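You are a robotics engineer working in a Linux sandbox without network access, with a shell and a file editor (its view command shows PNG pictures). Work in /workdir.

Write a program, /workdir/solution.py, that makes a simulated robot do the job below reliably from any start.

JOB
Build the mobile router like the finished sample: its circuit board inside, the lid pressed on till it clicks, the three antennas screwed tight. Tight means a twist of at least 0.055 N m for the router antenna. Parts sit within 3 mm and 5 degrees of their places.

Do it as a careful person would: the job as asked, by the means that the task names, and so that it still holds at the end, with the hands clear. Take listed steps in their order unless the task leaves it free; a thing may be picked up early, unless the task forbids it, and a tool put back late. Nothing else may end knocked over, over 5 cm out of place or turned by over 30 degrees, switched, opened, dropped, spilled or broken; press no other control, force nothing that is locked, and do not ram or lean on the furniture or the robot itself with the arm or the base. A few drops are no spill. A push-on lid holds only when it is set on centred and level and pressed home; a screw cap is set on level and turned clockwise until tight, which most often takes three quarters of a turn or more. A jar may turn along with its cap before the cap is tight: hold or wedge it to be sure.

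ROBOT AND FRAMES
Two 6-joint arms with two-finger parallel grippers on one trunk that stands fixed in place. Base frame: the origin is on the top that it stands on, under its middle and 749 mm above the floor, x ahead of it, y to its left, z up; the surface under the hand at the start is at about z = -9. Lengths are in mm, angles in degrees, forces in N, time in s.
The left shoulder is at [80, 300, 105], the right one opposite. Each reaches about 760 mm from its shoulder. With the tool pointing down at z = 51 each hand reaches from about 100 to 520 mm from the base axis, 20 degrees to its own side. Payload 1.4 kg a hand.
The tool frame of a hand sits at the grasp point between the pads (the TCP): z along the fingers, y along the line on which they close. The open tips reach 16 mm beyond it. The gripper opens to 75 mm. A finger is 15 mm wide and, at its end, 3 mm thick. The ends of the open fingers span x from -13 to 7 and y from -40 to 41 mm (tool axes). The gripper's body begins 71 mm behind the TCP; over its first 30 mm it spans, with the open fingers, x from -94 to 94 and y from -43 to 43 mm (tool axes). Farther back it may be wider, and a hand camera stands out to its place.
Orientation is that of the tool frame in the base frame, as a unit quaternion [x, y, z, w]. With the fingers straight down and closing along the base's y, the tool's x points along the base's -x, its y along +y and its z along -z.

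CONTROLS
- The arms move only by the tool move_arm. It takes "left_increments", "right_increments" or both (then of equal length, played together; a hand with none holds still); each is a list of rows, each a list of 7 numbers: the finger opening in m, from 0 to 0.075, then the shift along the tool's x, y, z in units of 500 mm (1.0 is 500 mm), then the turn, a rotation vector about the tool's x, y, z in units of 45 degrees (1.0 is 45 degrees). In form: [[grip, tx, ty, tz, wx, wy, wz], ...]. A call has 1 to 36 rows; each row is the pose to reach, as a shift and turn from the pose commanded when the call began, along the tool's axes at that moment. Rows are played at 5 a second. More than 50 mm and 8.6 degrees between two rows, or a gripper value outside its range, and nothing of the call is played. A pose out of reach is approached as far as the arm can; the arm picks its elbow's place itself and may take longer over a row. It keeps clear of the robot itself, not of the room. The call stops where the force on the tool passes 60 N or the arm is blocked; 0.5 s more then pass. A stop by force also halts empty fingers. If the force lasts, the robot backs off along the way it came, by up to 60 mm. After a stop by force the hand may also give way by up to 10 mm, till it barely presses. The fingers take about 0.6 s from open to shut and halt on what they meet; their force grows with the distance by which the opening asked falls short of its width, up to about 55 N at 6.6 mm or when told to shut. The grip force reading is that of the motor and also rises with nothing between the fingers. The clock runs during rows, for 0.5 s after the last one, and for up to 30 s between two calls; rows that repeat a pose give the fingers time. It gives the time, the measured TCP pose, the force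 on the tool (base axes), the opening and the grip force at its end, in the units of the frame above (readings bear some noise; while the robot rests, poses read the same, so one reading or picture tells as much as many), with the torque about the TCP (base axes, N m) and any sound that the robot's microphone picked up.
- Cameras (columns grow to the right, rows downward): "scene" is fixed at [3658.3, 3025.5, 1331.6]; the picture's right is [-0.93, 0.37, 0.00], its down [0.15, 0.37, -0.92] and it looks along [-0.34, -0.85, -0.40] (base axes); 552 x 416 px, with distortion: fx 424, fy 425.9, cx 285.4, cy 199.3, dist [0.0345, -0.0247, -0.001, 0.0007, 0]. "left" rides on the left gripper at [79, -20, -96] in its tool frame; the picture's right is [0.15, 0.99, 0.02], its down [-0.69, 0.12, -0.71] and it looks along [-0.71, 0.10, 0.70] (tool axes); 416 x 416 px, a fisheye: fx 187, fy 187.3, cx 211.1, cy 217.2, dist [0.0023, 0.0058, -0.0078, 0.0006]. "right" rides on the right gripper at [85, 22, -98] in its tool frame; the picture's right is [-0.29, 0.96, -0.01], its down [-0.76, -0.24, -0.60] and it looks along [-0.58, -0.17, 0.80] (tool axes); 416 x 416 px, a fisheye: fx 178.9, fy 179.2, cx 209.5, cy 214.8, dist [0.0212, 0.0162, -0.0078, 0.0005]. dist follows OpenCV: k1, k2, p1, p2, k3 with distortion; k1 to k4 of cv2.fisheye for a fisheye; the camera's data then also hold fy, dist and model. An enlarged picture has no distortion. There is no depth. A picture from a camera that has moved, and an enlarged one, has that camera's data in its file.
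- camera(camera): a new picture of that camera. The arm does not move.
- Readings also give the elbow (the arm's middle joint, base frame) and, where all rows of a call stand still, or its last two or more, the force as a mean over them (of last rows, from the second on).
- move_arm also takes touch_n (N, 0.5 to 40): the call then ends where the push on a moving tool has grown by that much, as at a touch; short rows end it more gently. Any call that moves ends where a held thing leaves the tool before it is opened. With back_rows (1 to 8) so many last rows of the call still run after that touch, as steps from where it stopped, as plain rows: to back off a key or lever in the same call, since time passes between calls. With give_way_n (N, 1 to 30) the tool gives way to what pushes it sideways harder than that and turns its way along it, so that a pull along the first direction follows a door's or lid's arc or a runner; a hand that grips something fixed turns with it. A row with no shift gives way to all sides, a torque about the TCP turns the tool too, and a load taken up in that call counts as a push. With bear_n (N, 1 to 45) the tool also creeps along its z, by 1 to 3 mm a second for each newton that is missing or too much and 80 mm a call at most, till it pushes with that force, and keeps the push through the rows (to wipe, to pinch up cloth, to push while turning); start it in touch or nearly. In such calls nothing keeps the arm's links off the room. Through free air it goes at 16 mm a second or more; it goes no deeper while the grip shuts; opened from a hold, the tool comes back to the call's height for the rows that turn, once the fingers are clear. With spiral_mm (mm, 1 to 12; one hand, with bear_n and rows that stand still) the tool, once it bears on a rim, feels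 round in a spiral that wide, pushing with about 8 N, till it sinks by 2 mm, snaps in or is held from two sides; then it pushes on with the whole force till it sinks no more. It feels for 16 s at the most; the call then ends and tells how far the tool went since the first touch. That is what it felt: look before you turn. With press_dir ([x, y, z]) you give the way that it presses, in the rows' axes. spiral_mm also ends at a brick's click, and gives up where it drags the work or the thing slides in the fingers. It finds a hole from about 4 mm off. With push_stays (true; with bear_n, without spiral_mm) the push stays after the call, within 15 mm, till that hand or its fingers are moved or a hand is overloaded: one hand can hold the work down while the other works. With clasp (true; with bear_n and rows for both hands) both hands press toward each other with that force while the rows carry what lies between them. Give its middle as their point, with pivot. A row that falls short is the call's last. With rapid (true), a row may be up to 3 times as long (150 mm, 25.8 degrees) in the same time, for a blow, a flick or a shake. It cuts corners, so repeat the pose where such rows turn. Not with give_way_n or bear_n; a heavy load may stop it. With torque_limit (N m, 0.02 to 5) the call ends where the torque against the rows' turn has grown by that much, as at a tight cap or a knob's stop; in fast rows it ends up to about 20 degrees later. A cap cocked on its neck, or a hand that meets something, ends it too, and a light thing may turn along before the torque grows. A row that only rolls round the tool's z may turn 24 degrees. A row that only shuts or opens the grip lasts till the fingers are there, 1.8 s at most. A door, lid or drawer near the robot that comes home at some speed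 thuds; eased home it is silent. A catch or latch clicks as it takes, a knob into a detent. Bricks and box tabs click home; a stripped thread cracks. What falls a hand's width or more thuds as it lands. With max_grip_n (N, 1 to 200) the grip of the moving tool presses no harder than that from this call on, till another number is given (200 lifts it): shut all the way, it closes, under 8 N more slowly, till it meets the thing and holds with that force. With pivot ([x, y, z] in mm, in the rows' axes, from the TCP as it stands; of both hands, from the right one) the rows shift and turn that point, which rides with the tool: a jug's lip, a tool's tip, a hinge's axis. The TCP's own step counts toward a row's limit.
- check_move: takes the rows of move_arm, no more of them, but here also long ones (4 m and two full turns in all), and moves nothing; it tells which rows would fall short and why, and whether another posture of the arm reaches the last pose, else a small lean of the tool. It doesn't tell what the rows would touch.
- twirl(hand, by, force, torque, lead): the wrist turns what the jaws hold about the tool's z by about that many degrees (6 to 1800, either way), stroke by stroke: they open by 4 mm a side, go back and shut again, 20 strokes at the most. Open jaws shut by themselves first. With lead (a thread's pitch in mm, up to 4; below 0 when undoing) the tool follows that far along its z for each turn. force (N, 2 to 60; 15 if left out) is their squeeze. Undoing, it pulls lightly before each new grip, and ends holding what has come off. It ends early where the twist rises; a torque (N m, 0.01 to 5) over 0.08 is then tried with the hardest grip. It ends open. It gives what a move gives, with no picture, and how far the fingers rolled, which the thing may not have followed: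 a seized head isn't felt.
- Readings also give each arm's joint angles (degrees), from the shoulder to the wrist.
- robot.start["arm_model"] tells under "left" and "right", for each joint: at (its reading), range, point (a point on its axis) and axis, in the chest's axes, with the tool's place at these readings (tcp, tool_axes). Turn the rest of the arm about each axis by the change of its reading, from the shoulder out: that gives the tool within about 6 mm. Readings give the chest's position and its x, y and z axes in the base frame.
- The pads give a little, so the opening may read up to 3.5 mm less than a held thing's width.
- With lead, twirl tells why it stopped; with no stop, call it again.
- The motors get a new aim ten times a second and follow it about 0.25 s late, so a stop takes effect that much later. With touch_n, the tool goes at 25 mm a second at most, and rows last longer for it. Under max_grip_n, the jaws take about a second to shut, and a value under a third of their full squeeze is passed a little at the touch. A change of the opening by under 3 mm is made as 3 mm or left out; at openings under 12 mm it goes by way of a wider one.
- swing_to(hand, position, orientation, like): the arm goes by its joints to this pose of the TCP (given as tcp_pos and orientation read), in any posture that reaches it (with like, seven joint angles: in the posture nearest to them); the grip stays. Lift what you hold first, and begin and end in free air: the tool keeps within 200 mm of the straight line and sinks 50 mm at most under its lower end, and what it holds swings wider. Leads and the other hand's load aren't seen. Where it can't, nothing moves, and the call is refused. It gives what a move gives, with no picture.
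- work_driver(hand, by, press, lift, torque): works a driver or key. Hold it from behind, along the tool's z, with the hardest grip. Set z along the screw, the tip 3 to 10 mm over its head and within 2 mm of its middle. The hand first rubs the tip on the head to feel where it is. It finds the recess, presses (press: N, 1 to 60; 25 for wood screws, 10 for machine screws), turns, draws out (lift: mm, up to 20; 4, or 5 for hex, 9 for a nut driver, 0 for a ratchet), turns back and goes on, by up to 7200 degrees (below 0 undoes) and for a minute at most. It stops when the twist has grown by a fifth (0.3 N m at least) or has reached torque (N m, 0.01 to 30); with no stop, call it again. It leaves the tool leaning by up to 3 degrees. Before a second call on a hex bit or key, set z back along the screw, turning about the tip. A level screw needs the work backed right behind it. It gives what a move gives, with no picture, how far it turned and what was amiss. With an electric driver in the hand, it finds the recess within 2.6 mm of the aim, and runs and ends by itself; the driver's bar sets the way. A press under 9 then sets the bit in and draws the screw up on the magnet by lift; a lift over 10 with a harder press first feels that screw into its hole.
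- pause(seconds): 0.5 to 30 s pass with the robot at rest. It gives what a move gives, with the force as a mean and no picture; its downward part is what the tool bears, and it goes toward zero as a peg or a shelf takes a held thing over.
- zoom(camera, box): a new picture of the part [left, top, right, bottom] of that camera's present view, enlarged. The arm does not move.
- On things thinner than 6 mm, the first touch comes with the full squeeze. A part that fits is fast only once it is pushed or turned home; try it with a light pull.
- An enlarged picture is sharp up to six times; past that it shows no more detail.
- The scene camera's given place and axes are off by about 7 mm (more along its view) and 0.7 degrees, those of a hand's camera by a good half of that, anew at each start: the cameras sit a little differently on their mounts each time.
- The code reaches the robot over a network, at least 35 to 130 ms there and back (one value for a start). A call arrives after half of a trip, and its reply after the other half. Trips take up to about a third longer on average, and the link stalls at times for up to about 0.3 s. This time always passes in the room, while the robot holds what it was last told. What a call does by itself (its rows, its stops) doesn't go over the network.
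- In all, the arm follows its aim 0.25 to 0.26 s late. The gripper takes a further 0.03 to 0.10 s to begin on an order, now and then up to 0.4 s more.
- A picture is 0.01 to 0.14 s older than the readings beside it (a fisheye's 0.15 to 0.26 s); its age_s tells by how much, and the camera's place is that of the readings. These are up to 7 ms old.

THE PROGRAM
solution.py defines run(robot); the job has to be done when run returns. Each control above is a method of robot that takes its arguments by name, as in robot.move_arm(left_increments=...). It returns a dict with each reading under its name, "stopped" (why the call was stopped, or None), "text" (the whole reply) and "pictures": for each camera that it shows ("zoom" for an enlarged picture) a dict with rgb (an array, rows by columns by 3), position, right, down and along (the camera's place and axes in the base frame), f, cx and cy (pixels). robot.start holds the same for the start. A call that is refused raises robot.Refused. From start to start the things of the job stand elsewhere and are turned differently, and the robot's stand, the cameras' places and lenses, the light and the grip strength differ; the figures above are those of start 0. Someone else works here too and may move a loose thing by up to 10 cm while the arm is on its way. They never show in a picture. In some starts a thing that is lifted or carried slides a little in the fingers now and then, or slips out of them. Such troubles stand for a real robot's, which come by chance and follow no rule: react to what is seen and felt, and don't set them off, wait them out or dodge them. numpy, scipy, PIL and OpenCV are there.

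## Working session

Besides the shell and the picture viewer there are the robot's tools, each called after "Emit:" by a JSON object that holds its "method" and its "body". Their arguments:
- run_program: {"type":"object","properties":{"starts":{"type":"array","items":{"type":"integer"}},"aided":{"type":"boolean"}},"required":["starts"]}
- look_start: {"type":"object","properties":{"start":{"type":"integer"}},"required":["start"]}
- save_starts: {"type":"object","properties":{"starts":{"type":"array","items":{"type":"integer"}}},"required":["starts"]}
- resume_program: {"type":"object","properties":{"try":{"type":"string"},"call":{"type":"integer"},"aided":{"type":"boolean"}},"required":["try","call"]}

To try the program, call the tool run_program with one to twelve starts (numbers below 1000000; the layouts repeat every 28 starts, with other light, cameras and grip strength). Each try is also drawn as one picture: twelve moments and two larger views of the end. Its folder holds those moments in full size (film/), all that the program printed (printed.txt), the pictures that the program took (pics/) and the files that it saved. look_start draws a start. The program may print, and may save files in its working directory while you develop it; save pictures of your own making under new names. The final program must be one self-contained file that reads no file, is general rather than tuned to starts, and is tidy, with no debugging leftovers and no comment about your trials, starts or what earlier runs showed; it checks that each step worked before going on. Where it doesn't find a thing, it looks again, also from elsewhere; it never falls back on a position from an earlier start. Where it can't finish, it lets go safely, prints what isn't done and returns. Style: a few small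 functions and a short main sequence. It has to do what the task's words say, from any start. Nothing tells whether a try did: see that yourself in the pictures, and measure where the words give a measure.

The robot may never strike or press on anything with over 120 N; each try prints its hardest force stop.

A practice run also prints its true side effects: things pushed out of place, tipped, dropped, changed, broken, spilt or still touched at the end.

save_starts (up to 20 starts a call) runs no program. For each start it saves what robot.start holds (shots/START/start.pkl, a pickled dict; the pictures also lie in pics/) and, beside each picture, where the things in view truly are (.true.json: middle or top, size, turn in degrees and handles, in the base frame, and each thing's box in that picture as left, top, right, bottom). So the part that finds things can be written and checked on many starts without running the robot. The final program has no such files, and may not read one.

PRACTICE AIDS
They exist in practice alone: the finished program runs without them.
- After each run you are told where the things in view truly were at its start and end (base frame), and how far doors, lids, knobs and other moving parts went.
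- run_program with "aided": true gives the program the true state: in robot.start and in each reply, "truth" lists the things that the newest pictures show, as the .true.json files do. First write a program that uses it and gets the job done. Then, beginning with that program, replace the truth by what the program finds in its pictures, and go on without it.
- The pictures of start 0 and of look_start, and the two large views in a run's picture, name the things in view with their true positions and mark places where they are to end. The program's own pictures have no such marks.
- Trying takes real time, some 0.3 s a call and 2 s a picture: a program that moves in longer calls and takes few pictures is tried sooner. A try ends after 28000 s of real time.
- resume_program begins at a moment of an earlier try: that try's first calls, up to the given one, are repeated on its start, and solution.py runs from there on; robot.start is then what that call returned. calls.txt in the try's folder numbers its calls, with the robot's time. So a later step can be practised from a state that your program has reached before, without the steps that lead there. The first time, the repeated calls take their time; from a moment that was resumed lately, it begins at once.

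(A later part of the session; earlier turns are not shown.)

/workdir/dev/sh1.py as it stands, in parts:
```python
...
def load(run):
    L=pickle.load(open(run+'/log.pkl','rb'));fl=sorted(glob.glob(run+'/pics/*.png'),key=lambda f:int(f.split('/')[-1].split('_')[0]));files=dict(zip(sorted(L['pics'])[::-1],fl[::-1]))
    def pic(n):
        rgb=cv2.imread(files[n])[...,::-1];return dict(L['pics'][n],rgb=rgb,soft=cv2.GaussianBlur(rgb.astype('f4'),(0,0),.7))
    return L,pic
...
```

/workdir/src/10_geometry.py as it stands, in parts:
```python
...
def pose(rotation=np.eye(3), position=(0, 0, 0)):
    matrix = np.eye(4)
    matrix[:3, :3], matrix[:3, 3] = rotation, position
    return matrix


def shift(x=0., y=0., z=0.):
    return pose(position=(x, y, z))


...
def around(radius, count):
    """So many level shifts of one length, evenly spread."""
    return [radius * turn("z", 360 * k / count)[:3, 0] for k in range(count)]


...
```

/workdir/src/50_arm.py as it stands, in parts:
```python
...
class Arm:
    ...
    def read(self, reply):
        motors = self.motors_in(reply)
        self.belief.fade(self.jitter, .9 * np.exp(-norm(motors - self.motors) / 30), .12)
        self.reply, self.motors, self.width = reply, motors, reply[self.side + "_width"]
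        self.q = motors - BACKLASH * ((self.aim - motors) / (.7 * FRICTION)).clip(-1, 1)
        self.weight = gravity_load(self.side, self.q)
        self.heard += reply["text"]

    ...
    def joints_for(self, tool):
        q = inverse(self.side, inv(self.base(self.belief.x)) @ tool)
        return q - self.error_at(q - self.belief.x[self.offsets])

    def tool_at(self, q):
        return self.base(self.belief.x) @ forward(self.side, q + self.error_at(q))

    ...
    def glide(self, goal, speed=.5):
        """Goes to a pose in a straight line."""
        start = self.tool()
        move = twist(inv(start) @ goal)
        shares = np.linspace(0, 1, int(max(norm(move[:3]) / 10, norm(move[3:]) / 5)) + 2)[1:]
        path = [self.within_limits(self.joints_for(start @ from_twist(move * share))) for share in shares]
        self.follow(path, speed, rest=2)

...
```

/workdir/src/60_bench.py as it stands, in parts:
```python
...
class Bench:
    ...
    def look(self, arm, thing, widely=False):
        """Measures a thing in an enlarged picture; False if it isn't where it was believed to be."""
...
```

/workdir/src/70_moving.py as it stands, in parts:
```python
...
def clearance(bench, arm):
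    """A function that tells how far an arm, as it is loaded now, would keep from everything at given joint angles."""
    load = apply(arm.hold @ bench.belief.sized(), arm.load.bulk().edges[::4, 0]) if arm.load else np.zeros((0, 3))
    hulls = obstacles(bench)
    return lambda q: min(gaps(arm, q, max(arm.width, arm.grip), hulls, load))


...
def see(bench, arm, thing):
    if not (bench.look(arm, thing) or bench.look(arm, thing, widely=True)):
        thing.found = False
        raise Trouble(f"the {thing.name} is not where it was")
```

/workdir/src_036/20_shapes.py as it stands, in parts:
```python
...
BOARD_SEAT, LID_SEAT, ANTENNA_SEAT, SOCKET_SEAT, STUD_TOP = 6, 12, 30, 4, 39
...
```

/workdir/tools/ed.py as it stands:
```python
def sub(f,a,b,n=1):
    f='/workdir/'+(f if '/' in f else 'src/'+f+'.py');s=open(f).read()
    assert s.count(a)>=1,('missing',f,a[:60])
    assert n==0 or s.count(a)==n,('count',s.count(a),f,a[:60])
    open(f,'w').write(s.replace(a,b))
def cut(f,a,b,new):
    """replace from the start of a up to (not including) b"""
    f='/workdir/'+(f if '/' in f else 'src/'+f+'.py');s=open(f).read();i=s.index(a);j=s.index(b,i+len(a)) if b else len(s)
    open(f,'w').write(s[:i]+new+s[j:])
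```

```bash
cd /workdir && cat src/90_job.py src/92_antennas.py src/95_main.py
```

```text
# ---------------------------------------------------------------- putting parts onto the studs

def over(arm, tool, point, height):
    """The pose, so high above this one, from which a dip of the shoulder brings a point of the tool home."""
    out = (tool @ point)[:3, 3] - SHOULDER[arm.side]
    return shift(*unit(out[:2]) * height * -out[2] / (norm(out[:2]) - 20), height) @ tool


def vantage(bench, arm, tool):
    """A pose beside this one from which the camera sees the router past the load."""
    hulls, blockers, router = obstacles(bench), joined(bench.hand(arm)).hulls, bench.router

    def worth(aside):
        camera = aside @ tool @ arm.eye() @ bench.belief.sized()
        share = Outline(arm.lens, router.shape, inv(camera) @ router.place(), blockers).share
        return min(share, .85) - norm(aside[:3, 3]) / 500 + min(0, ease(arm, aside @ tool, 0, arm.width, hulls) - .3)
    asides = [shift(*aside) for far in (30, 55, 80) for aside in around(far, 12)]
    clear = clearance(bench, arm)
    return max([pose()] + [aside for aside in asides if clear(arm.joints_for(aside @ tool)) > 6], key=worth) @ tool


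def lower_onto_studs(bench, arm, spot, seat, mouth):
    """Threads the load onto the studs, at a spot on the router and down to the height of its seat.

    The mouth is the point of the part that the middle stud, or the only one, enters.
    """
    router, entry = bench.router, STUD_TOP - mouth[2]

    def tool_at(height):
        return rigid(router.place() @ spot @ shift(z=height)) @ inv(arm.hold)

    def above(height):
        return ((arm.tool() - tool_at(height)) @ arm.hold @ shift(*mouth))[2, 3]

    def watch():
        return arm.load is bench.lid or bench.look(arm, router)

    def slide_down(point):
        for _ in range(4):
            arm.glide(tool_at(seat - 2), .15)
            bench.belief.loosen(router.state, 2)
            if above(seat) < 4.5:
                return True
            arm.glide(tool_at(entry - 5), .2)
            measure_hold(bench, arm)
            align(arm, lambda: tool_at(entry - 5), point, .6, watch)
        return False

    def holds_fast():
        """Pulls lightly: the router comes along if the stud's thread has taken the antenna."""
        rest = arm.tool()
        arm.glide(shift(z=9) @ rest, .2)
        place, score = bench.measure(arm, router.shape, router.place(), (4, 4, 8, 6, 6, 2), router)
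        fast = score > .6 and ((place - router.place()) @ spot)[2, 3] > 4
        if fast:
            arm.glide(rest, .2)
        return fast
    visit(bench, arm, vantage(bench, arm, tool_at(STUD_TOP + 22)))
    play = 1.3 if arm.load is bench.antenna else 2.3
    for aside in [(0, 0)] * 2 + [sign * aside for aside in around(play, 3) for sign in (1, -1)]:
        check_hold(bench, arm)
        arm.glide(vantage(bench, arm, tool_at(STUD_TOP + 12)))
        see(bench, arm, router)
        arm.glide(tool_at(STUD_TOP + 10))
        check_hold(bench, arm)
        point = arm.hold @ shift(*mouth)
        align(arm, lambda: tool_at(STUD_TOP + 10), point, 2.5, watch)
        arm.glide(over(arm, tool_at(entry), point, 4.5), .2)
        align(arm, lambda: over(arm, tool_at(entry) @ shift(*aside), point, 3.5), point, .5, watch)
        arm.dip(above(entry - 4.5), 4)
        bench.belief.loosen(router.state, 2)
        measure_hold(bench, arm)
        if above(entry) < -3.3 and slide_down(point) or arm.load is bench.antenna and holds_fast():
            return
        arm.glide(tool_at(STUD_TOP + 12), .3)
    raise Trouble(f"the {arm.load.name} does not go onto the studs")


def lies_on_router(bench, arm, part):
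    home = bench.router.place() @ shift(z=part.seat)
    place, score = bench.measure(arm, part.shape, home, (6, 6, 3, 3, 3, 3), part)
    off = twist(inv(home) @ place)
    return score > .55 and abs(off[2]) < 4.5 and norm(off[3:]) < 6


def put_on(bench, part, grip, mouth):
    """Picks a part up and lays it on the router, which is first brought within reach."""
    router = bench.router

    def planner():
        plans, hulls = pick_plans(bench, part, grip), obstacles(bench, router, part)
        plans = [plan._replace(ease=plan.ease / plans[0].ease) for plan in plans]
        return lambda place: carry_plan(plans, place @ shift(z=part.seat), 45, grip.opening, hulls)
    drag_out(bench, part, grip)
    plan_for = planner()
    bring_router(bench, lambda place: plan_for(place).ease)
    plan = planner()(router.place())
    if plan.ease < 0:
        raise Trouble(f"no hand can bring the {part.name} to the shell")
    pick(bench, plan, part, grip)
    lower_onto_studs(bench, plan.arm, pose(), part.seat, mouth)
    let_go(plan.arm, grip.opening, 50)
    if not lies_on_router(bench, plan.arm, part):
        raise Trouble(f"the {part.name} does not lie in its place")
    bench.things.remove(part)


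# ---------------------------------------------------------------- the board and the lid

def insert_board(bench):
    if bench.board in bench.things:
        put_on(bench, bench.board, BOARD_GRIP, (0, 14, 0))
    bench.router.shape += Shape(hulls=BOARD.moved(shift(z=BOARD_SEAT)).hulls)


def lay_lid_on(bench):
    for arm in bench.arms:
        arm.heard = ""
    if bench.lid in bench.things:
        put_on(bench, bench.lid, LID_GRIP, (0, 14, 14.2))
    bench.router.shape, bench.router.face = PINS + LID.moved(shift(z=LID_SEAT)), (124, 58, 26, LIGHT)


def press_lid(bench):
    """Presses on the lid's middle with shut fingers, harder and harder until it is heard to click."""
    router = bench.router
    for _, arm, grasp in pick_plans(bench, router, PRESS):
        if arm.admits(arm.tool_at(arm.bearing(arm.joints_for(tool_for(router.place(), grasp)), 55))):
            break
    touch(bench, arm, router, grasp)
    touching = arm.q
    for newtons in range(12, 80, 4):
        if bench.clicked() or arm.reply[arm.side + "_force"][2] > 52:
            break
        arm.ramp(arm.bearing(touching, newtons), 2)
    arm.ramp(touching, 5)
    arm.glide(shift(z=40) @ arm.tool())
    bench.belief.loosen(router.state, 2)
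    if not bench.clicked():
        raise Trouble("the lid has not clicked")


# ---------------------------------------------------------------- the antennas

TIGHT = .055  # N m


def twirl_grasp(stud, angle):
    return shift(*stud, ANTENNA_SEAT + 61) @ turn("z", angle) @ DOWN


def longest_stroke(bench, arm, stud):
    """The longest clockwise run of angles at which an arm can hold the antenna on a stud."""
    hulls = obstacles(bench, bench.router)
    tools = [tool_for(bench.router.place(), twirl_grasp(stud, angle)) for angle in range(0, -360, -5)]
    eases = [max(0, ease(arm, tool, 0, SCREW_GRIP.opening, hulls)) * (arm.slack(tool) > 3) for tool in tools]
    reached = "".join("+" if easy > max(eases) / 3 else " " for easy in eases) * 2
    stretch = max(reached.split(" "), key=len)
    if len(stretch) < 10:
        raise Trouble("no hand can turn the antenna where it stands")
    return -5 * (reached.index(stretch) + np.arange(len(stretch)))


def screw_ease(arm, place, studs, hulls, rolls=range(-88, 89, 44)):
    """How well a hand can work over all these studs at each of these rolls."""
    outward = heading(place[:3, 3] - SHOULDER[arm.side]) - heading(place[:, 0])
    return np.array([min(ease(arm, tool_for(place, twirl_grasp(stud, outward + roll)), 12, 30, hulls) for stud in studs)
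                     for roll in rolls])


def pull_plans(bench):
    """The best way to draw each antenna out of the holder, by the nearer hand if it can; the easiest first."""
    holder, best = bench.holder, []
    nearer = min(bench.arms, key=lambda arm: norm(holder.place()[:3, 3] - SHOULDER[arm.side]))
    for socket in bench.sockets:
        grip = ANTENNA_GRIP._replace(grasps=grasps_at([(*socket, SOCKET_SEAT + 56)], range(0, 360, 30)))
        if plans := grasp_options(bench, holder, grip, HOLDER + antennas(set(bench.sockets) - {socket}, SOCKET_SEAT)):
            best.append((max(plans, key=lambda plan: plan.ease * (3 if plan.arm is nearer else 1)), socket))
    if not best:
        raise Trouble("no hand can get at the antennas")
    return sorted(best, key=lambda option: -option[0].ease)


def make_room_to_screw(bench):
    """Brings the router to where the antennas can be set on it, and a hand has its whole roll over every stud."""
    hulls, bringers = obstacles(bench, bench.router), {plan.arm for plan, _ in pull_plans(bench)}

    def suits(place):
        eases = {arm: screw_ease(arm, place, STUDS[::2], hulls) for arm in bringers}
        return min(room(bench.router, place, hulls) / 40, max(map(min, eases.values())), *map(max, eases.values()))
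    bring_router(bench, suits)


def pull_antenna(bench):
    """Draws the antenna that is easiest to get at out of the holder."""
    holder = bench.holder
    (_, arm, grasp), socket = pull_plans(bench)[0]
    take(bench, arm, holder, grasp, ANTENNA_GRIP)
    bench.sockets.remove(socket)
    holder.shape = HOLDER + antennas(bench.sockets, SOCKET_SEAT)
    arm.load, arm.hold = bench.antenna, rigid(inv(arm.tool()) @ holder.place() @ shift(*socket, SOCKET_SEAT))
    arm.glide(shift(z=32) @ arm.tool(), .2)
    bench.belief.loosen(holder.state, 2)


def pick_up_stray(bench):
    plan = pick_plans(bench, bench.stray, STRAY_GRIP)[0]
    pick(bench, plan, bench.stray, STRAY_GRIP)
    bench.things.remove(bench.stray)
    plan.arm.load, plan.arm.hold = bench.antenna, rigid(plan.arm.hold @ bench.belief.sized() @ LYING)


def set_antenna(bench):
    """Stands the next antenna on the next stud."""
    router = bench.router
    if bench.stray in bench.things:
        pick_up_stray(bench)
    elif not bench.carrier(bench.antenna):
        pull_antenna(bench)
    arm, hulls = bench.carrier(bench.antenna), obstacles(bench)
    free = [stud for stud in STUDS if stud not in bench.studs]
    stud = min(free, key=lambda stud: norm(apply(router.place(), (*stud, 0)) - SHOULDER[arm.side]))

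    def worth(spot):
        tool = rigid(router.place() @ spot @ shift(z=ANTENNA_SEAT)) @ inv(arm.hold)
        return ease(arm, tool, 30, ANTENNA_GRIP.opening, hulls) - abs(arm.joints_for(tool)[5]) / 1000
    spot = max((flat(*stud, 0, angle) for angle in range(0, 360, 15)), key=worth)
    lower_onto_studs(bench, arm, spot, ANTENNA_SEAT + 2.5, (0, 0, 0))
    bench.studs.append(stud)
    router.shape += antennas([stud], ANTENNA_SEAT)
    let_go(arm, ANTENNA_GRIP.opening, 36)


def stroke(bench, arm, stud, angles):
    """Turns the gripped antenna through these angles, or until it is tight; gives how far it went.

    The hand bears down meanwhile, so that the router stays put up to well over the twist that is asked.
    """
    place = bench.router.place()
    offset = shift(*(inv(tool_for(place, twirl_grasp(stud, angles[0]))) @ arm.tool())[:3, 3] * [1, 0, 1])
    angle, newtons, twists = angles[0], 16, [0, 1.5 * TIGHT]
    while angle - 12 >= angles[-1] and min(twists[-2:]) < 2 * TIGHT:
        steps = np.linspace(angle, angle - 4, 2) if twists[-1] > TIGHT else np.linspace(angle, angle - 14, 4)
        twists.append(arm.wind([tool_for(place, twirl_grasp(stud, step)) @ offset for step in steps], newtons))
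        angle, newtons = steps[-1], min(newtons + 5, 16 if twists[-1] > 2 * TIGHT else 21) if twists[-1] > TIGHT else 11
    return angles[0] - angle


def follow_router(bench, arm, stud):
    """Finds the router again after a stroke, which may have turned it about the stud."""
    before = bench.router.place()
    for angle in range(0, -91, -15):
        bench.router.assume(before @ shift(*stud) @ turn("z", angle) @ inv(shift(*stud)), 4)
        if bench.look(arm, bench.router):
            return
    bench.router.assume(before, 4)
    see(bench, arm, bench.router)


def tighten(bench):
    """Screws the newest antenna down, stroke by stroke, until a fresh grip finds it tight from the outset."""
    router, stud = bench.router, bench.studs[-1]
    arm = max(bench.arms, key=lambda arm: screw_ease(arm, router.place(), [stud], obstacles(bench, router)).clip(0).sum())
    angles = longest_stroke(bench, arm, stud)
    take(bench, arm, router, twirl_grasp(stud, angles[0]), SCREW_GRIP)
    for _ in range(450 // len(angles)):
        before, turned = router.place(), stroke(bench, arm, stud, angles)
        arm.relax()
        arm.set_grip(SCREW_GRIP.opening)
        follow_router(bench, arm, stud)
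        if turned < 25:
            arm.glide(shift(z=40) @ arm.tool())
            return
        way_back = [tool_for(before, twirl_grasp(stud, angle)) for angle in angles[int(turned / 5) - 1:0:-1]]
        angles = longest_stroke(bench, arm, stud)
        grasp = twirl_grasp(stud, angles[0])
        arm.follow([arm.joints_for(tool) for tool in (*way_back, tool_for(router.place(), grasp))])
        align(arm, lambda: tool_for(router.place(), grasp), TIPS, 1.5, lambda: see(bench, arm, router))
        close_on(bench, arm, SCREW_GRIP)
    raise Trouble("the antenna turns without getting tight")


# ---------------------------------------------------------------- when a step goes wrong

def put_aside(bench, arm):
    """Sets the load down at the nearest free place."""
    thing, hulls = arm.load, obstacles(bench)
    thing.assume(arm.tool() @ arm.hold, 3)
    places = (place for place in free_places(bench, thing) if ease(arm, rigid(place) @ inv(arm.hold), 30, 75, hulls) > .5)
    set_down(bench, arm, next(places, thing.place()))


def hover(bench, point):
    """Brings the nearer empty hand to where it looks down on a point."""
    arm = min(bench.arms, key=lambda arm: (bool(arm.load), norm(point - SHOULDER[arm.side])))
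    hulls, arm.grip = obstacles(bench), 75
    tools = [flat(*point[:2], z, yaw) @ DOWN @ shift(x=-30) for z in (110, 140, 170) for yaw in range(0, 360, 30)]
    tools = [arm.tool_at(arm.within_limits(arm.joints_for(tool))) for tool in tools]
    visit(bench, arm, max(tools, key=lambda tool: min(20, *gaps(arm, arm.joints_for(tool), 75, hulls))
                          - abs(arm.joints_for(tool)[5]) / 50))
    return arm


def stands_at(bench, thing, place):
    """Whether an antenna stands at this place on a thing."""
    arm = hover(bench, apply(thing.place(), place))
    see(bench, arm, thing)
    return bench.measure(arm, ANTENNA, thing.place() @ shift(*place), (1, 1, 1, 1, 1, 0), bench.antenna)[1] > .45


def trace_antenna(bench):
    """Finds out where an antenna has got to: back into the holder, onto a stud or onto the table."""
    for thing, places, taken, seat in ((bench.holder, SOCKETS, bench.sockets, SOCKET_SEAT),
                                       (bench.router, STUDS, bench.studs, ANTENNA_SEAT)):
        for place in places:
            if place not in taken and stands_at(bench, thing, (*place, seat)):
                taken.append(place)
                thing.shape += antennas([place], seat)
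                return
    bench.stray.assume(bench.holder.place(), 50)
    bench.things.append(bench.stray)
    find_all(bench)


def recover(bench):
    """Gets the hands clear, finds what has moved or fallen, and puts down what is better gripped anew."""
    for arm in bench.arms:
        cornered = "out of reach" in arm.reply["text"]
        if arm.load in bench.things and not cornered and all(thing.found or thing is arm.load for thing in bench.things):
            arm.regain()
            put_aside(bench, arm)
        if not arm.load:
            arm.set_grip(min(75, arm.width + 16 * (arm.grip == 0)))
        arm.back_out()
        bench.scan(arm)
    find_all(bench)
    for arm in bench.arms:
        if arm.load in bench.things:
            put_aside(bench, arm)
    for thing, grip in ((bench.lid, LID_GRIP), (bench.board, BOARD_GRIP), (bench.router, SHELL_GRIP)):
        if thing.askew:
            pick(bench, pick_plans(bench, thing, grip)[0], thing, grip)
            put_aside(bench, bench.carrier(thing))
    if len(bench.sockets + bench.studs) < 3 and not bench.carrier(bench.antenna) and bench.stray not in bench.things:
        trace_antenna(bench)


def attempt(robot, bench, step):
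    """Does a step, recovering and trying again if need be; tells whether it worked."""
    for count in range(8):
        try:
            if count:
                recover(bench)
            step(bench)
            return True
        except (Trouble, robot.Refused) as problem:
            print(f"{step.__name__}: {problem}")
    return False


def withdraw(robot, bench):
    for arm in bench.arms:
        try:
            if arm.load:
                put_aside(bench, arm)
            arm.set_grip(min(75, arm.width + 16))
            arm.back_out()
            park(bench, arm)
        except (Trouble, robot.Refused) as problem:
            print(f"withdraw: {problem}")


# ---------------------------------------------------------------- the job

def run(robot):
    bench = Bench(robot)
    steps = [survey, insert_board, lay_lid_on, press_lid, make_room_to_screw] + [set_antenna, tighten] * 3
    while steps and attempt(robot, bench, steps[0]):
        steps.pop(0)
    withdraw(robot, bench)
    print("Not done: " + ", ".join(step.__name__ for step in steps) if steps else "The router is built.")
```

Emit:
{"method": "run_program", "body": {"starts": [71,72,73,74,75,76,77,78,79,80,81,82]}}

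```text
start 71: the program ran to its end; ended at 1067 s after 896 calls; force stops 0; side effects: none; picture: runs/047_start71/film.png
truly, at the start (base frame, mm): router bottom shell middle [346.0, -31.0, 14.0], turned -1.0 degrees; router circuit board middle [312.0, -209.0, 3.0], turned 25.0 degrees; router antenna middle [309.0, 173.0, 40.0], turned -70.0 degrees; router antenna middle [272.0, 145.0, 40.0], turned -67.0 degrees; router antenna middle [236.0, 117.0, 40.0], turned 111.0 degrees; antenna holder middle [272.0, 145.0, 7.0], turned -142.0 degrees
truly, at the end (base frame, mm): router bottom shell middle [234.0, -3.0, 14.0], turned -7.0 degrees; router circuit board middle [234.0, -3.0, 9.0], turned -6.0 degrees; router lid middle [234.0, -3.0, 16.0], turned -7.0 degrees; router antenna middle [236.0, 12.0, 67.0], turned 178.0 degrees; router antenna middle [193.0, 17.0, 67.0], turned 32.0 degrees; router antenna middle [278.0, 7.0, 67.0], turned 106.0 degrees; antenna holder middle [273.0, 144.0, 7.0], turned -143.0 degrees
The router is built.

start 72: the program ran to its end; ended at 1052 s after 985 calls; force stops 0; side effects: none; picture: runs/047_start72/film.png
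truly, at the start (base frame, mm): router bottom shell middle [194.0, -105.0, 15.0], turned 107.0 degrees; router circuit board middle [382.0, -285.0, 4.0], turned -85.0 degrees; router lid middle [373.0, -23.0, 5.0], turned -114.0 degrees; antenna holder middle [167.0, 138.0, 8.0], turned -56.0 degrees
truly, at the end (base frame, mm): router bottom shell middle [215.0, -34.0, 15.0], turned -27.0 degrees; router circuit board middle [215.0, -33.0, 10.0], turned -28.0 degrees; router lid middle [215.0, -34.0, 17.0], turned -28.0 degrees; router antenna middle [258.0, -40.0, 66.0], turned -160.0 degrees; router antenna middle [221.0, -21.0, 66.0], turned 73.0 degrees; router antenna middle [185.0, -3.0, 66.0], turned -33.0 degrees; antenna holder middle [169.0, 135.0, 8.0], turned -56.0 degrees
The router is built.

start 73: the program ran to its end; ended at 1049 s after 927 calls; force stops 0; side effects: none; picture: runs/047_start73/film.png
truly, at the start (base frame, mm): 
truly, at the end (base frame, mm): router bottom shell middle [253.0, 0.0, 14.0], turned 4.0 degrees; router circuit board middle [253.0, 0.0, 8.0], turned 4.0 degrees; router lid middle [253.0, 0.0, 15.0], turned 4.0 degrees; router antenna middle [209.0, 11.0, 67.0], turned 25.0 degrees; router antenna middle [252.0, 14.0, 67.0], turned 150.0 degrees; router antenna middle [295.0, 17.0, 67.0], turned 53.0 degrees; antenna holder middle [175.0, 59.0, 6.0], turned -127.0 degrees
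The router is built.

start 74: the program ran to its end; ended at 1108 s after 963 calls; force stops 0; side effects: none; picture: runs/047_start74/film.png
truly, at the start (base frame, mm): router bottom shell middle [208.0, -13.0, 19.0], turned 7.0 degrees; router circuit board middle [315.0, -181.0, 7.0], turned -122.0 degrees; router lid middle [173.0, -173.0, 8.0], turned -32.0 degrees; router antenna middle [271.0, 255.0, 46.0], turned -159.0 degrees; router antenna middle [277.0, 207.0, 46.0], turned -48.0 degrees; router antenna middle [284.0, 160.0, 46.0], turned -26.0 degrees; antenna holder middle [277.0, 207.0, 11.0], turned -83.0 degrees
truly, at the end (base frame, mm): router bottom shell middle [211.0, 0.0, 19.0], turned -29.0 degrees; router circuit board middle [211.0, -1.0, 14.0], turned -29.0 degrees; router lid middle [211.0, 0.0, 21.0], turned -30.0 degrees; router antenna middle [257.0, -9.0, 75.0], turned 9.0 degrees; router antenna middle [218.0, 13.0, 75.0], turned 26.0 degrees; router antenna middle [179.0, 35.0, 75.0], turned 33.0 degrees; antenna holder middle [279.0, 208.0, 11.0], turned -83.0 degrees
The router is built.

start 75: the program ran to its end; ended at 390 s after 458 calls; force stops 0; side effects: none; picture: runs/047_start75/film.png
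truly, at the start (base frame, mm): router bottom shell middle [300.0, -209.0, 15.0], turned -7.0 degrees; router lid middle [363.0, 88.0, 4.0], turned -63.0 degrees; antenna holder middle [198.0, 124.0, 7.0], turned -35.0 degrees
truly, at the end (base frame, mm): router bottom shell middle [253.0, -115.0, 15.0], turned -66.0 degrees; router circuit board middle [311.0, -81.0, 4.0], turned -67.0 degrees; router lid middle [363.0, 88.0, 4.0], turned -63.0 degrees; router antenna middle [160.0, 151.0, 41.0], turned -33.0 degrees; router antenna middle [198.0, 124.0, 41.0], turned 54.0 degrees; router antenna middle [237.0, 98.0, 41.0], turned 174.0 degrees; antenna holder middle [198.0, 124.0, 7.0], turned -35.0 degrees
insert_board: the board is not where it was
insert_board: the board has slid to the finger tips
insert_board: the board has slid to the finger tips
insert_board: the shell is not where it was
insert_board: the shell is not where it was
insert_board: the shell is not where it was
insert_board: the shell is not where it was
insert_board: the shell is not where it was
withdraw: the board is not where it was
Not done: insert_board, lay_lid_on, press_lid, make_room_to_screw, set_antenna, tighten, set_antenna, tighten, set_antenna, tighten

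start 76: the program ran to its end; ended at 1056 s after 991 calls; force stops 0; side effects: none; picture: runs/047_start76/film.png
truly, at the start (base frame, mm): router bottom shell middle [287.0, -5.0, 16.0], turned 161.0 degrees; router circuit board middle [299.0, -169.0, 5.0], turned -61.0 degrees; router lid middle [114.0, -15.0, 6.0], turned -116.0 degrees; antenna holder middle [234.0, 131.0, 9.0], turned -88.0 degrees
truly, at the end (base frame, mm): router bottom shell middle [173.0, 4.0, 16.0], turned 125.0 degrees; router circuit board middle [174.0, 4.0, 11.0], turned 125.0 degrees; router lid middle [173.0, 4.0, 18.0], turned 125.0 degrees; router antenna middle [186.0, -37.0, 67.0], turned 15.0 degrees; router antenna middle [162.0, -3.0, 67.0], turned 128.0 degrees; router antenna middle [139.0, 30.0, 67.0], turned 92.0 degrees; antenna holder middle [235.0, 130.0, 9.0], turned -88.0 degrees
The router is built.

start 77: the program ran to its end; ended at 1134 s after 922 calls; force stops 0; side effects: none; picture: runs/047_start77/film.png
truly, at the start (base frame, mm): router bottom shell middle [343.0, -67.0, 17.0], turned -178.0 degrees; router lid middle [404.0, 33.0, 8.0], turned -4.0 degrees; router antenna middle [238.0, 153.0, 41.0], turned 125.0 degrees; router antenna middle [254.0, 114.0, 41.0], turned -147.0 degrees; router antenna middle [270.0, 76.0, 41.0], turned -141.0 degrees; antenna holder middle [254.0, 114.0, 10.0], turned -68.0 degrees
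truly, at the end (base frame, mm): router bottom shell middle [266.0, -5.0, 17.0], turned -46.0 degrees; router circuit board middle [266.0, -6.0, 13.0], turned -46.0 degrees; router lid middle [266.0, -5.0, 19.0], turned -46.0 degrees; router antenna middle [302.0, -24.0, 66.0], turned -176.0 degrees; router antenna middle [275.0, 4.0, 66.0], turned -149.0 degrees; router antenna middle [248.0, 32.0, 66.0], turned 172.0 degrees; antenna holder middle [255.0, 113.0, 10.0], turned -68.0 degrees
The router is built.

start 78: the program ran to its end; ended at 1063 s after 866 calls; force stops 0; side effects: none; picture: runs/047_start78/film.png
truly, at the start (base frame, mm): router bottom shell middle [271.0, 78.0, 12.0], turned 19.0 degrees; router lid middle [336.0, -178.0, 2.0], turned 23.0 degrees; router antenna middle [162.0, 143.0, 36.0], turned 97.0 degrees; antenna holder middle [158.0, 100.0, 4.0], turned -95.0 degrees
truly, at the end (base frame, mm): router bottom shell middle [274.0, 86.0, 12.0], turned -11.0 degrees; router circuit board middle [273.0, 87.0, 7.0], turned -11.0 degrees; router lid middle [274.0, 86.0, 13.0], turned -11.0 degrees; router antenna middle [316.0, 92.0, 62.0], turned 4.0 degrees; router antenna middle [276.0, 100.0, 62.0], turned 48.0 degrees; router antenna middle [237.0, 107.0, 62.0], turned -46.0 degrees; antenna holder middle [158.0, 97.0, 4.0], turned -95.0 degrees
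The router is built.

start 79: the program ran to its end; ended at 1002 s after 823 calls; force stops 0; side effects: none; picture: runs/047_start79/film.png
truly, at the start (base frame, mm): router bottom shell middle [300.0, -11.0, 15.0], turned -125.0 degrees; router circuit board middle [219.0, -224.0, 4.0], turned -73.0 degrees; router lid middle [327.0, -269.0, 4.0], turned -78.0 degrees; router antenna middle [249.0, 232.0, 40.0], turned -34.0 degrees; router antenna middle [246.0, 187.0, 40.0], turned 134.0 degrees; router antenna middle [242.0, 142.0, 40.0], turned 67.0 degrees; antenna holder middle [246.0, 187.0, 7.0], turned -94.0 degrees
truly, at the end (base frame, mm): router bottom shell middle [239.0, 27.0, 15.0], turned 158.0 degrees; router circuit board middle [238.0, 26.0, 10.0], turned 158.0 degrees; router lid middle [239.0, 27.0, 16.0], turned 158.0 degrees; router antenna middle [273.0, -2.0, 67.0], turned 135.0 degrees; router antenna middle [234.0, 14.0, 67.0], turned -102.0 degrees; router antenna middle [195.0, 30.0, 67.0], turned 132.0 degrees; antenna holder middle [246.0, 187.0, 7.0], turned -94.0 degrees
The router is built.

start 80: the program ran to its end; ended at 972 s after 856 calls; force stops 0; side effects: none; picture: runs/047_start80/film.png
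truly, at the start (base frame, mm): router bottom shell middle [147.0, -124.0, 20.0], turned -107.0 degrees; router circuit board middle [331.0, -334.0, 9.0], turned -31.0 degrees; router lid middle [279.0, -35.0, 9.0], turned 109.0 degrees; antenna holder middle [192.0, 129.0, 12.0], turned -117.0 degrees
truly, at the end (base frame, mm): router bottom shell middle [218.0, -18.0, 20.0], turned -18.0 degrees; router circuit board middle [218.0, -17.0, 15.0], turned -18.0 degrees; router lid middle [218.0, -18.0, 22.0], turned -18.0 degrees; router antenna middle [263.0, -17.0, 74.0], turned 90.0 degrees; router antenna middle [222.0, -4.0, 74.0], turned 167.0 degrees; router antenna middle [181.0, 10.0, 74.0], turned 166.0 degrees; antenna holder middle [194.0, 128.0, 12.0], turned -117.0 degrees
The router is built.

start 81: the program ran to its end; ended at 1001 s after 823 calls; force stops 0; side effects: none; picture: runs/047_start81/film.png
truly, at the start (base frame, mm): 
truly, at the end (base frame, mm): 
The router is built.

start 82: the program ran to its end; ended at 1010 s after 962 calls; force stops 0; side effects: none; picture: runs/047_start82/film.png
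truly, at the start (base frame, mm): router bottom shell middle [241.0, -26.0, 14.0], turned 28.0 degrees; router circuit board middle [360.0, -195.0, 3.0], turned 11.0 degrees; router lid middle [160.0, -148.0, 3.0], turned -19.0 degrees; router antenna middle [262.0, 203.0, 39.0], turned -1.0 degrees; router antenna middle [266.0, 158.0, 39.0], turned 139.0 degrees; antenna holder middle [266.0, 158.0, 6.0], turned -85.0 degrees; price card middle [488.0, 716.0, 155.0], turned 137.0 degrees
truly, at the end (base frame, mm): router bottom shell middle [233.0, -39.0, 14.0], turned -41.0 degrees; router circuit board middle [232.0, -40.0, 9.0], turned -41.0 degrees; router lid middle [233.0, -39.0, 15.0], turned -41.0 degrees; router antenna middle [274.0, -56.0, 66.0], turned -161.0 degrees; router antenna middle [210.0, -1.0, 66.0], turned 115.0 degrees; router antenna middle [242.0, -29.0, 66.0], turned 154.0 degrees; antenna holder middle [267.0, 158.0, 6.0], turned -85.0 degrees
The router is built.
```

```bash
cd /workdir && cat tools/lg.sh; ls runs/047_start75 | head; grep -n "TROUBLE\|>>" runs/047_start75/log.txt | head -60
```

```text
# lg.sh run from to [pattern-to-drop]
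awk -v a=$2 -v b=$3 '($1>=a && $1<=b) || $1+0==0' /workdir/runs/$1/log.txt | grep -v "${4:-look.*True}" | cut -c1-170
calls.txt
film
film.png
log.pkl
log.txt
pics
printed.txt
solution.py
13:51 >> insert_board []
15:99 >> pick ['board']
18:103 TROUBLE the board is not where it was
19:103 >> recover []
23:116 >> insert_board []
25:142 >> pick ['shell']
32:152 >> set_down ['right']
35:187 >> pick ['board']
47:210 >> lower_onto_studs ['left']
49:214 TROUBLE the board has slid to the finger tips
50:214 >> recover []
51:215 >> put_aside ['left']
52:215 >> set_down ['left']
57:235 >> insert_board []
59:241 >> pick ['board']
66:254 >> lower_onto_studs ['right']
68:257 TROUBLE the board has slid to the finger tips
69:257 >> recover []
70:263 >> put_aside ['right']
71:263 >> set_down ['right']
76:277 >> insert_board []
78:279 >> pick ['board']
85:289 >> lower_onto_studs ['right']
89:294 TROUBLE the shell is not where it was
90:294 >> recover []
91:304 >> put_aside ['right']
92:304 >> set_down ['right']
95:311 >> insert_board []
97:317 >> pick ['board']
105:329 >> lower_onto_studs ['right']
109:334 TROUBLE the shell is not where it was
110:334 >> recover []
111:344 >> put_aside ['right']
112:344 >> set_down ['right']
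115:351 >> insert_board []
117:351 >> pick ['board']
124:361 >> lower_onto_studs ['right']
128:366 TROUBLE the shell is not where it was
129:366 >> recover []
130:376 >> put_aside ['right']
131:376 >> set_down ['right']
134:383 >> insert_board []
136:387 >> pick ['board']
143:397 >> lower_onto_studs ['right']
147:402 TROUBLE the shell is not where it was
148:402 >> recover []
149:413 >> put_aside ['right']
150:413 >> set_down ['right']
153:420 >> insert_board []
155:424 >> pick ['board']
165:440 >> lower_onto_studs ['right']
169:445 TROUBLE the shell is not where it was
170:445 >> withdraw []
171:450 >> put_aside ['right']
172:450 >> set_down ['right']
176:458 TROUBLE the board is not where it was
```

```bash
cd /workdir; sh tools/lg.sh 047_start75 187 335 NONE | cut -c1-130 | tail -n +1 | awk 'NR<=95'
```

```text
187 >> pick ['board']
192 look l board True 0.95/212 [163 -140 116] d [0.4 -0.2 0.3]
194 look l board True 0.96/199 [163 -140 116] d [-0. 0. 0.1]
196 look l board True 0.96/200 [163 -140 116] d [0. -0. 0.]
198 look l board True 0.95/201 [163 -140 116] d [0. -0. 0.1]
200 look l board True 0.95/198 [163 -140 116] d [-0. 0. -0.]
200 aligned 2 calls 7 [0.5 -1. -1.9 -0.8 -0.5 -0.2]
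202 look l board True 0.96/174 [163 -140 116] d [0. -0. 0.1]
204 look l board True 0.97/177 [163 -140 116] d [0. 0. 0.]
206 look l board True 0.94/177 [163 -140 116] d [-0. 0. -0.]
206 aligned 1 calls 5 [-0.5 0.3 1.2 -0.7 -0.8 0. ]
210 measure 0.97 [-0.1 0.4 0.3 -0.3 0.2 0. ]
210 >> lower_onto_studs ['left']
214 measure 0.82 [0.2 -1.1 -5.6 -3.9 -0.6 0. ]
214 TROUBLE the board has slid to the finger tips
214 >> recover []
215 >> put_aside ['left']
215 >> set_down ['left']
218 measure 0.88 [-0.2 -0.3 0.2 0.2 -0.3 0.2]
223 look l board True 0.91/201 [161 -25 27] d [1.1 -0.7 0.2]
229 look l board True 0.91/204 [161 -26 27] d [0.1 -1.4 -0. ]
230 look l shell True 0.72/205 [255 -99 -62] d [-1.5 -0.7 0.5]
235 >> insert_board []
235 sample [384 306 -82] board [162 -25 27] lid [350 111 -59] holder [184 135 149] shell [255 -99 -62] scale [1.03 -3.62]
241 >> pick ['board']
246 look r board True 0.78/169 [161 -25 27] d [-0.6 -0.1 -0.3]
248 look r board True 0.82/166 [161 -25 27] d [-0.1 -0.1 -0.1]
248 aligned 2 calls 1 [1.8 -0.3 -0.7 -0.1 -0. -0. ]
250 look r board True 0.82/155 [161 -25 27] d [-0.1 -0.1 -0.1]
250 aligned 1 calls 1 [-0.3 0.9 -0.5 -0. -0.1 -0.3]
254 measure 0.78 [-1. -0.1 -0.2 -0.4 -0.1 -0.6]
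254 >> lower_onto_studs ['right']
257 measure 0.96 [-0.2 -0.9 -5.6 -1.2 0.6 0.8]
257 TROUBLE the board has slid to the finger tips
257 >> recover []
263 >> put_aside ['right']
263 >> set_down ['right']
265 measure 0.93 [-0. -0.9 -2.7 -3. -0.1 -0.1]
270 look r board True 0.93/212 [328 -72 -62] d [0.5 0. -0. ]
276 look r board True 0.97/224 [328 -72 -62] d [0. -0.4 -0. ]
277 look r lid True 0.98/234 [350 110 -59] d [0.6 -0.4 0. ]
277 >> insert_board []
277 sample [384 304 -82] board [326 -71 -62] lid [350 110 -59] holder [184 134 149] shell [254 -100 -62] scale [1.03 -4.31]
279 >> pick ['board']
281 look r board True 0.90/195 [327 -71 -62] d [0.1 0. 0. ]
283 look r board True 0.88/182 [327 -71 -62] d [0.1 0.1 -0. ]
283 aligned 2 calls 1 [0.5 0.3 -1. 0. -0.4 0.1]
285 look r board True 0.87/163 [327 -71 -62] d [0. -0. -0.]
285 aligned 1 calls 1 [0.9 0.2 0.2 0. -0.3 0. ]
289 measure 0.92 [-0.6 -0.4 -0.3 0.3 0.2 0.3]
289 >> lower_onto_studs ['right']
291 measure 0.98 [0. 0. -0.2 -0.4 0. -0.1]
293 look r shell False 0.46/146 [253 -100 -62] d [0. 0. 0.]
294 look r shell False 0.48/152 [253 -100 -62] d [0. 0. 0.]
294 TROUBLE the shell is not where it was
294 >> recover []
304 >> put_aside ['right']
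304 >> set_down ['right']
306 measure 0.92 [-0. -0.1 -3.5 -0.4 0. 0. ]
311 look r board True 0.95/215 [329 -74 -62] d [0.8 -1. -0.2]
311 >> insert_board []
311 sample [384 305 -82] board [329 -74 -62] lid [350 110 -59] holder [183 135 149] shell [254 -100 -62] scale [1.03 -4.53]
317 >> pick ['board']
319 look r board True 0.88/195 [329 -73 -62] d [0. 0.3 -0. ]
321 look r board True 0.89/180 [329 -73 -62] d [-0.1 0.3 0. ]
321 aligned 2 calls 1 [0.4 -1.3 0.7 0. -0. 0. ]
323 look r board True 0.83/159 [329 -73 -62] d [-0.1 0.2 -0. ]
325 look r board True 0.85/161 [329 -73 -62] d [0. -0. -0.1]
325 aligned 1 calls 3 [-0.3 -0.4 0.1 -0.2 -0.3 0. ]
329 measure 0.92 [0.2 -0.3 0.1 0.3 0.1 0.1]
329 >> lower_onto_studs ['right']
331 measure 0.97 [0. 0.1 -0.2 -0.4 0. -0. ]
333 look r shell False 0.45/145 [254 -100 -62] d [0. 0. 0.]
334 look r shell False 0.53/171 [254 -100 -62] d [0. 0. 0.]
334 TROUBLE the shell is not where it was
334 >> recover []
```

```bash
cd /workdir && sh tools/lg.sh 047_start75 335 460 NONE | grep "shell" | cut -c1-110| grep look; ls runs/047_start75/pics | awk -F_ '$1>=292 && $1<=335' | tr '\n' ' '; python3 tools/show.py 047_start75 3 1 230 293 294 333 334 366
```

```text
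365 look r shell False 0.46/144 [254 -100 -63] d [0. 0. 0.]
366 look r shell False 0.53/157 [254 -100 -63] d [0. 0. 0.]
401 look r shell False 0.51/139 [255 -101 -63] d [0. 0. 0.]
402 look r shell False 0.51/138 [255 -101 -63] d [0. 0. 0.]
444 look r shell False 0.50/131 [254 -100 -63] d [0. 0. 0.]
445 look r shell False 0.55/132 [254 -100 -63] d [0. 0. 0.]
297_zoom.json 297_zoom.png 302_right.json 302_right.png 303_zoom.json 303_zoom.png 304_zoom.json 304_zoom.png 308_zoom.json 308_zoom.png 310_zoom.json 310_zoom.png 313_zoom.json 313_zoom.png 317_zoom.json 317_zoom.png 319_zoom.json 319_zoom.png 321_zoom.json 321_zoom.png 322_zoom.json 322_zoom.png 328_left.json 328_left.png 332_right.json 332_right.png 333_zoom.json 333_zoom.png 335_zoom.json 335_zoom.png 
```

View /workdir/v/t.jpg

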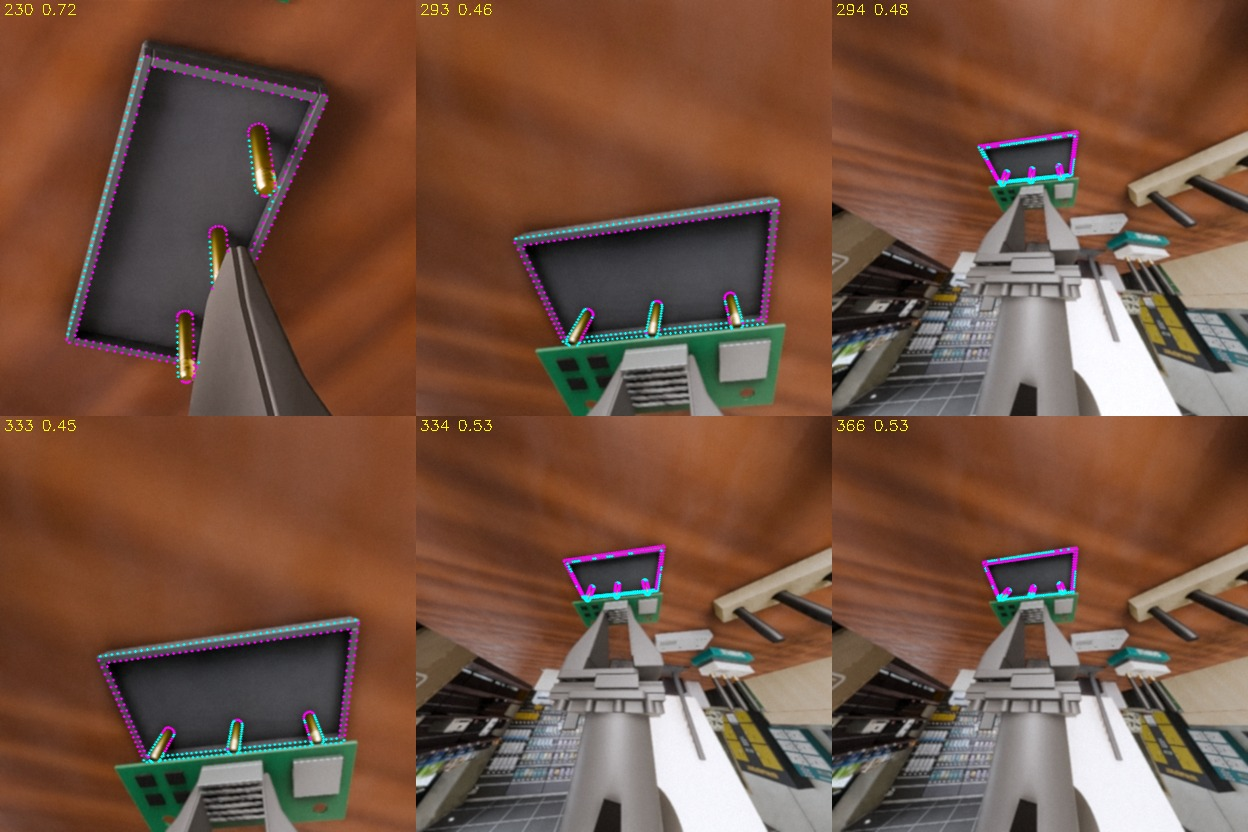

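```bash
cd /workdir && cat tools/show.py; python3 tools/show.py 047_start75 1 2.5 293
```

```text
import os
if os.path.exists('/workdir/v/t.jpg'): os.remove('/workdir/v/t.jpg')
import sys,glob,pickle,cv2,numpy as np
sys.path.insert(0,'/workdir/tools');from plot import grid
# show.py rundir cols scale calls... (call numbers or a-b; suffix r = raw)
run=glob.glob('/workdir/runs/'+sys.argv[1])[0];cols,k=int(sys.argv[2]),float(sys.argv[3]);L=pickle.load(open(run+'/log.pkl','rb'));ims=[]
fl=sorted(glob.glob(run+'/pics/*.png'),key=lambda f:int(f.split('/')[-1].split('_')[0]));files=dict(zip(sorted(L['pics'])[::-1],fl[::-1]));off=0;assert len(fl)-len(L['pics']) in(0,3),(len(fl),len(L['pics']))
for a in sys.argv[4:]:
    raw=a.endswith('r');r=[int(x) for x in a.rstrip('r').split('-')]
    for n in range(r[0],r[-1]+1):
        if n not in L['pics']: continue
        im=cv2.resize(cv2.imread(files[n+off]),None,fx=k,fy=k,interpolation=cv2.INTER_CUBIC if k>1 else cv2.INTER_AREA);F=[f for f in L['fits'] if f[0]==n]
        if len(F)>3: F=[max(F,key=lambda f:f[3])]
        for f in F*(not raw):
            for p,g in zip(f[1],f[2]): cv2.circle(im,tuple(np.round(((p+.5)*k-.5)*8).astype(int)),6,(255,0,255) if g else (255,255,0),-1,cv2.LINE_AA,3)
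        cv2.putText(im,f'{n} '+' '.join('%.2f'%f[3] for f in F),(3,14),0,.5,(0,255,255),1);ims.append(im)
cv2.imwrite('/workdir/v/t.jpg',grid(ims,cols),[cv2.IMWRITE_JPEG_QUALITY,92])
```

View /workdir/v/t.jpg

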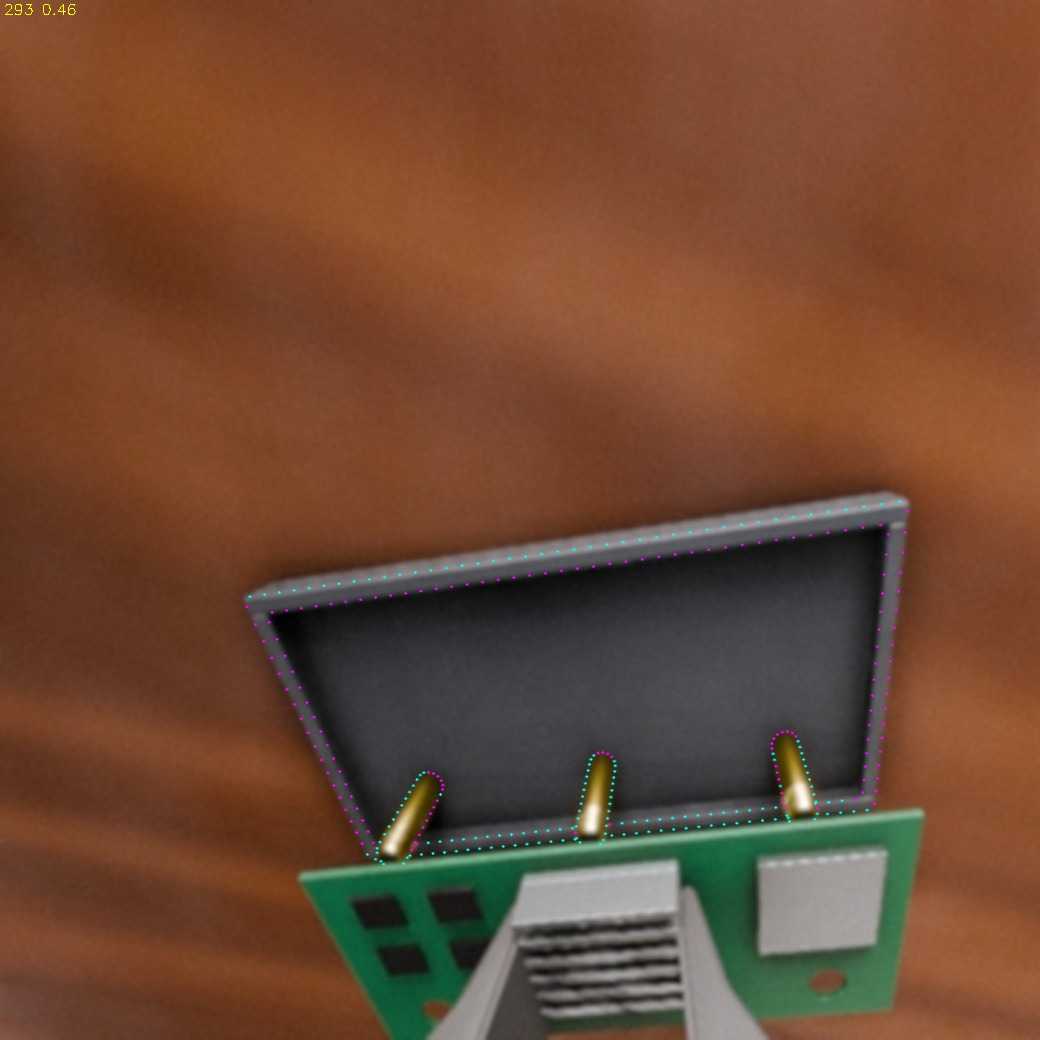

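```bash
cd /workdir && rm -rf src_047 && cp -r src src_047 && cat > /tmp/e.py <<'EOF'
exec(open('tools/ed.py').read())
sub('90_job','''def vantage(bench, arm, tool):
    """A pose beside this one from which the camera sees the router past the load."""''','''def vantages(bench, arm, tool):
    """A few poses beside this one from which the camera sees the router past the load, the best first."""''')
sub('90_job','''    asides = [shift(*aside) for far in (30, 55, 80) for aside in around(far, 12)]
    clear = clearance(bench, arm)
    return max([pose()] + [aside for aside in asides if clear(arm.joints_for(aside @ tool)) > 6], key=worth) @ tool
''','''    clear, asides, chosen = clearance(bench, arm), [pose()], []
    for way in around(1, 12):
        ray = [shift(*far * way) for far in (30, 55, 80)]
        asides += itertools.takewhile(lambda aside: clear(arm.joints_for(aside @ tool)) > 6, ray)
    for aside in sorted(asides, key=worth, reverse=True):
        if all(norm(aside - other) > 22 for other in chosen):
            chosen.append(aside)
    return [aside @ tool for aside in chosen[:4]]


def see_past_load(bench, arm, tool):
    """Measures the router from beside this pose, then goes to the pose."""
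    for vantage in vantages(bench, arm, shift(z=2) @ tool):
        arm.glide(vantage)
        seen = bench.look(arm, bench.router) or bench.look(arm, bench.router, widely=True)
        arm.glide(tool)
        if seen:
            return
    see(bench, arm, bench.router)
''')
sub('90_job','''vantage(bench, arm, tool_at(STUD_TOP + 22)))''','''vantages(bench, arm, tool_at(STUD_TOP + 22))[0])''')
sub('90_job','''        arm.glide(vantage(bench, arm, tool_at(STUD_TOP + 12)))
        see(bench, arm, router)
        arm.glide(tool_at(STUD_TOP + 10))
''','''        see_past_load(bench, arm, tool_at(STUD_TOP + 10))
''')
EOF
python3 /tmp/e.py; grep -n "tried\|vantage" src/*.py dev/*.py | cut -c1-120 | head -20; grep -c "" runs/04[3-7]*/log.txt | head -1; grep -h TROUBLE runs/03[6-8]*/log.txt runs/04[3467]*/log.txt | cut -d' ' -f3- | sort | uniq -c | sort -rn
```

```text
src/90_job.py:11:def vantages(bench, arm, tool):
src/90_job.py:31:    for vantage in vantages(bench, arm, shift(z=2) @ tool):
src/90_job.py:32:        arm.glide(vantage)
src/90_job.py:76:    visit(bench, arm, vantages(bench, arm, tool_at(STUD_TOP + 22))[0])
runs/043_start58/log.txt:341
     14 the holder is nowhere to be seen
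     13 the board has slid to the finger tips
     11 the left arm stopped: out of reach
      8 the right arm stopped: out of reach
      8 no hand can get at the lid
      7 the shell is not where it was
      7 no hand can get at the shell
      7 no hand can get at the board
      6 the board is not where it was
      3 the lid is not where it was
      2 the board sits askew in the fingers
      1 the right arm stopped: the lid slipped out
      1 the lid has slid to the finger tips
      1 the left arm stopped: the shell slipped out
      1 the left arm stopped: the board slipped out
      1 the antenna is not where it was
      1 something keeps the hand from the board
```

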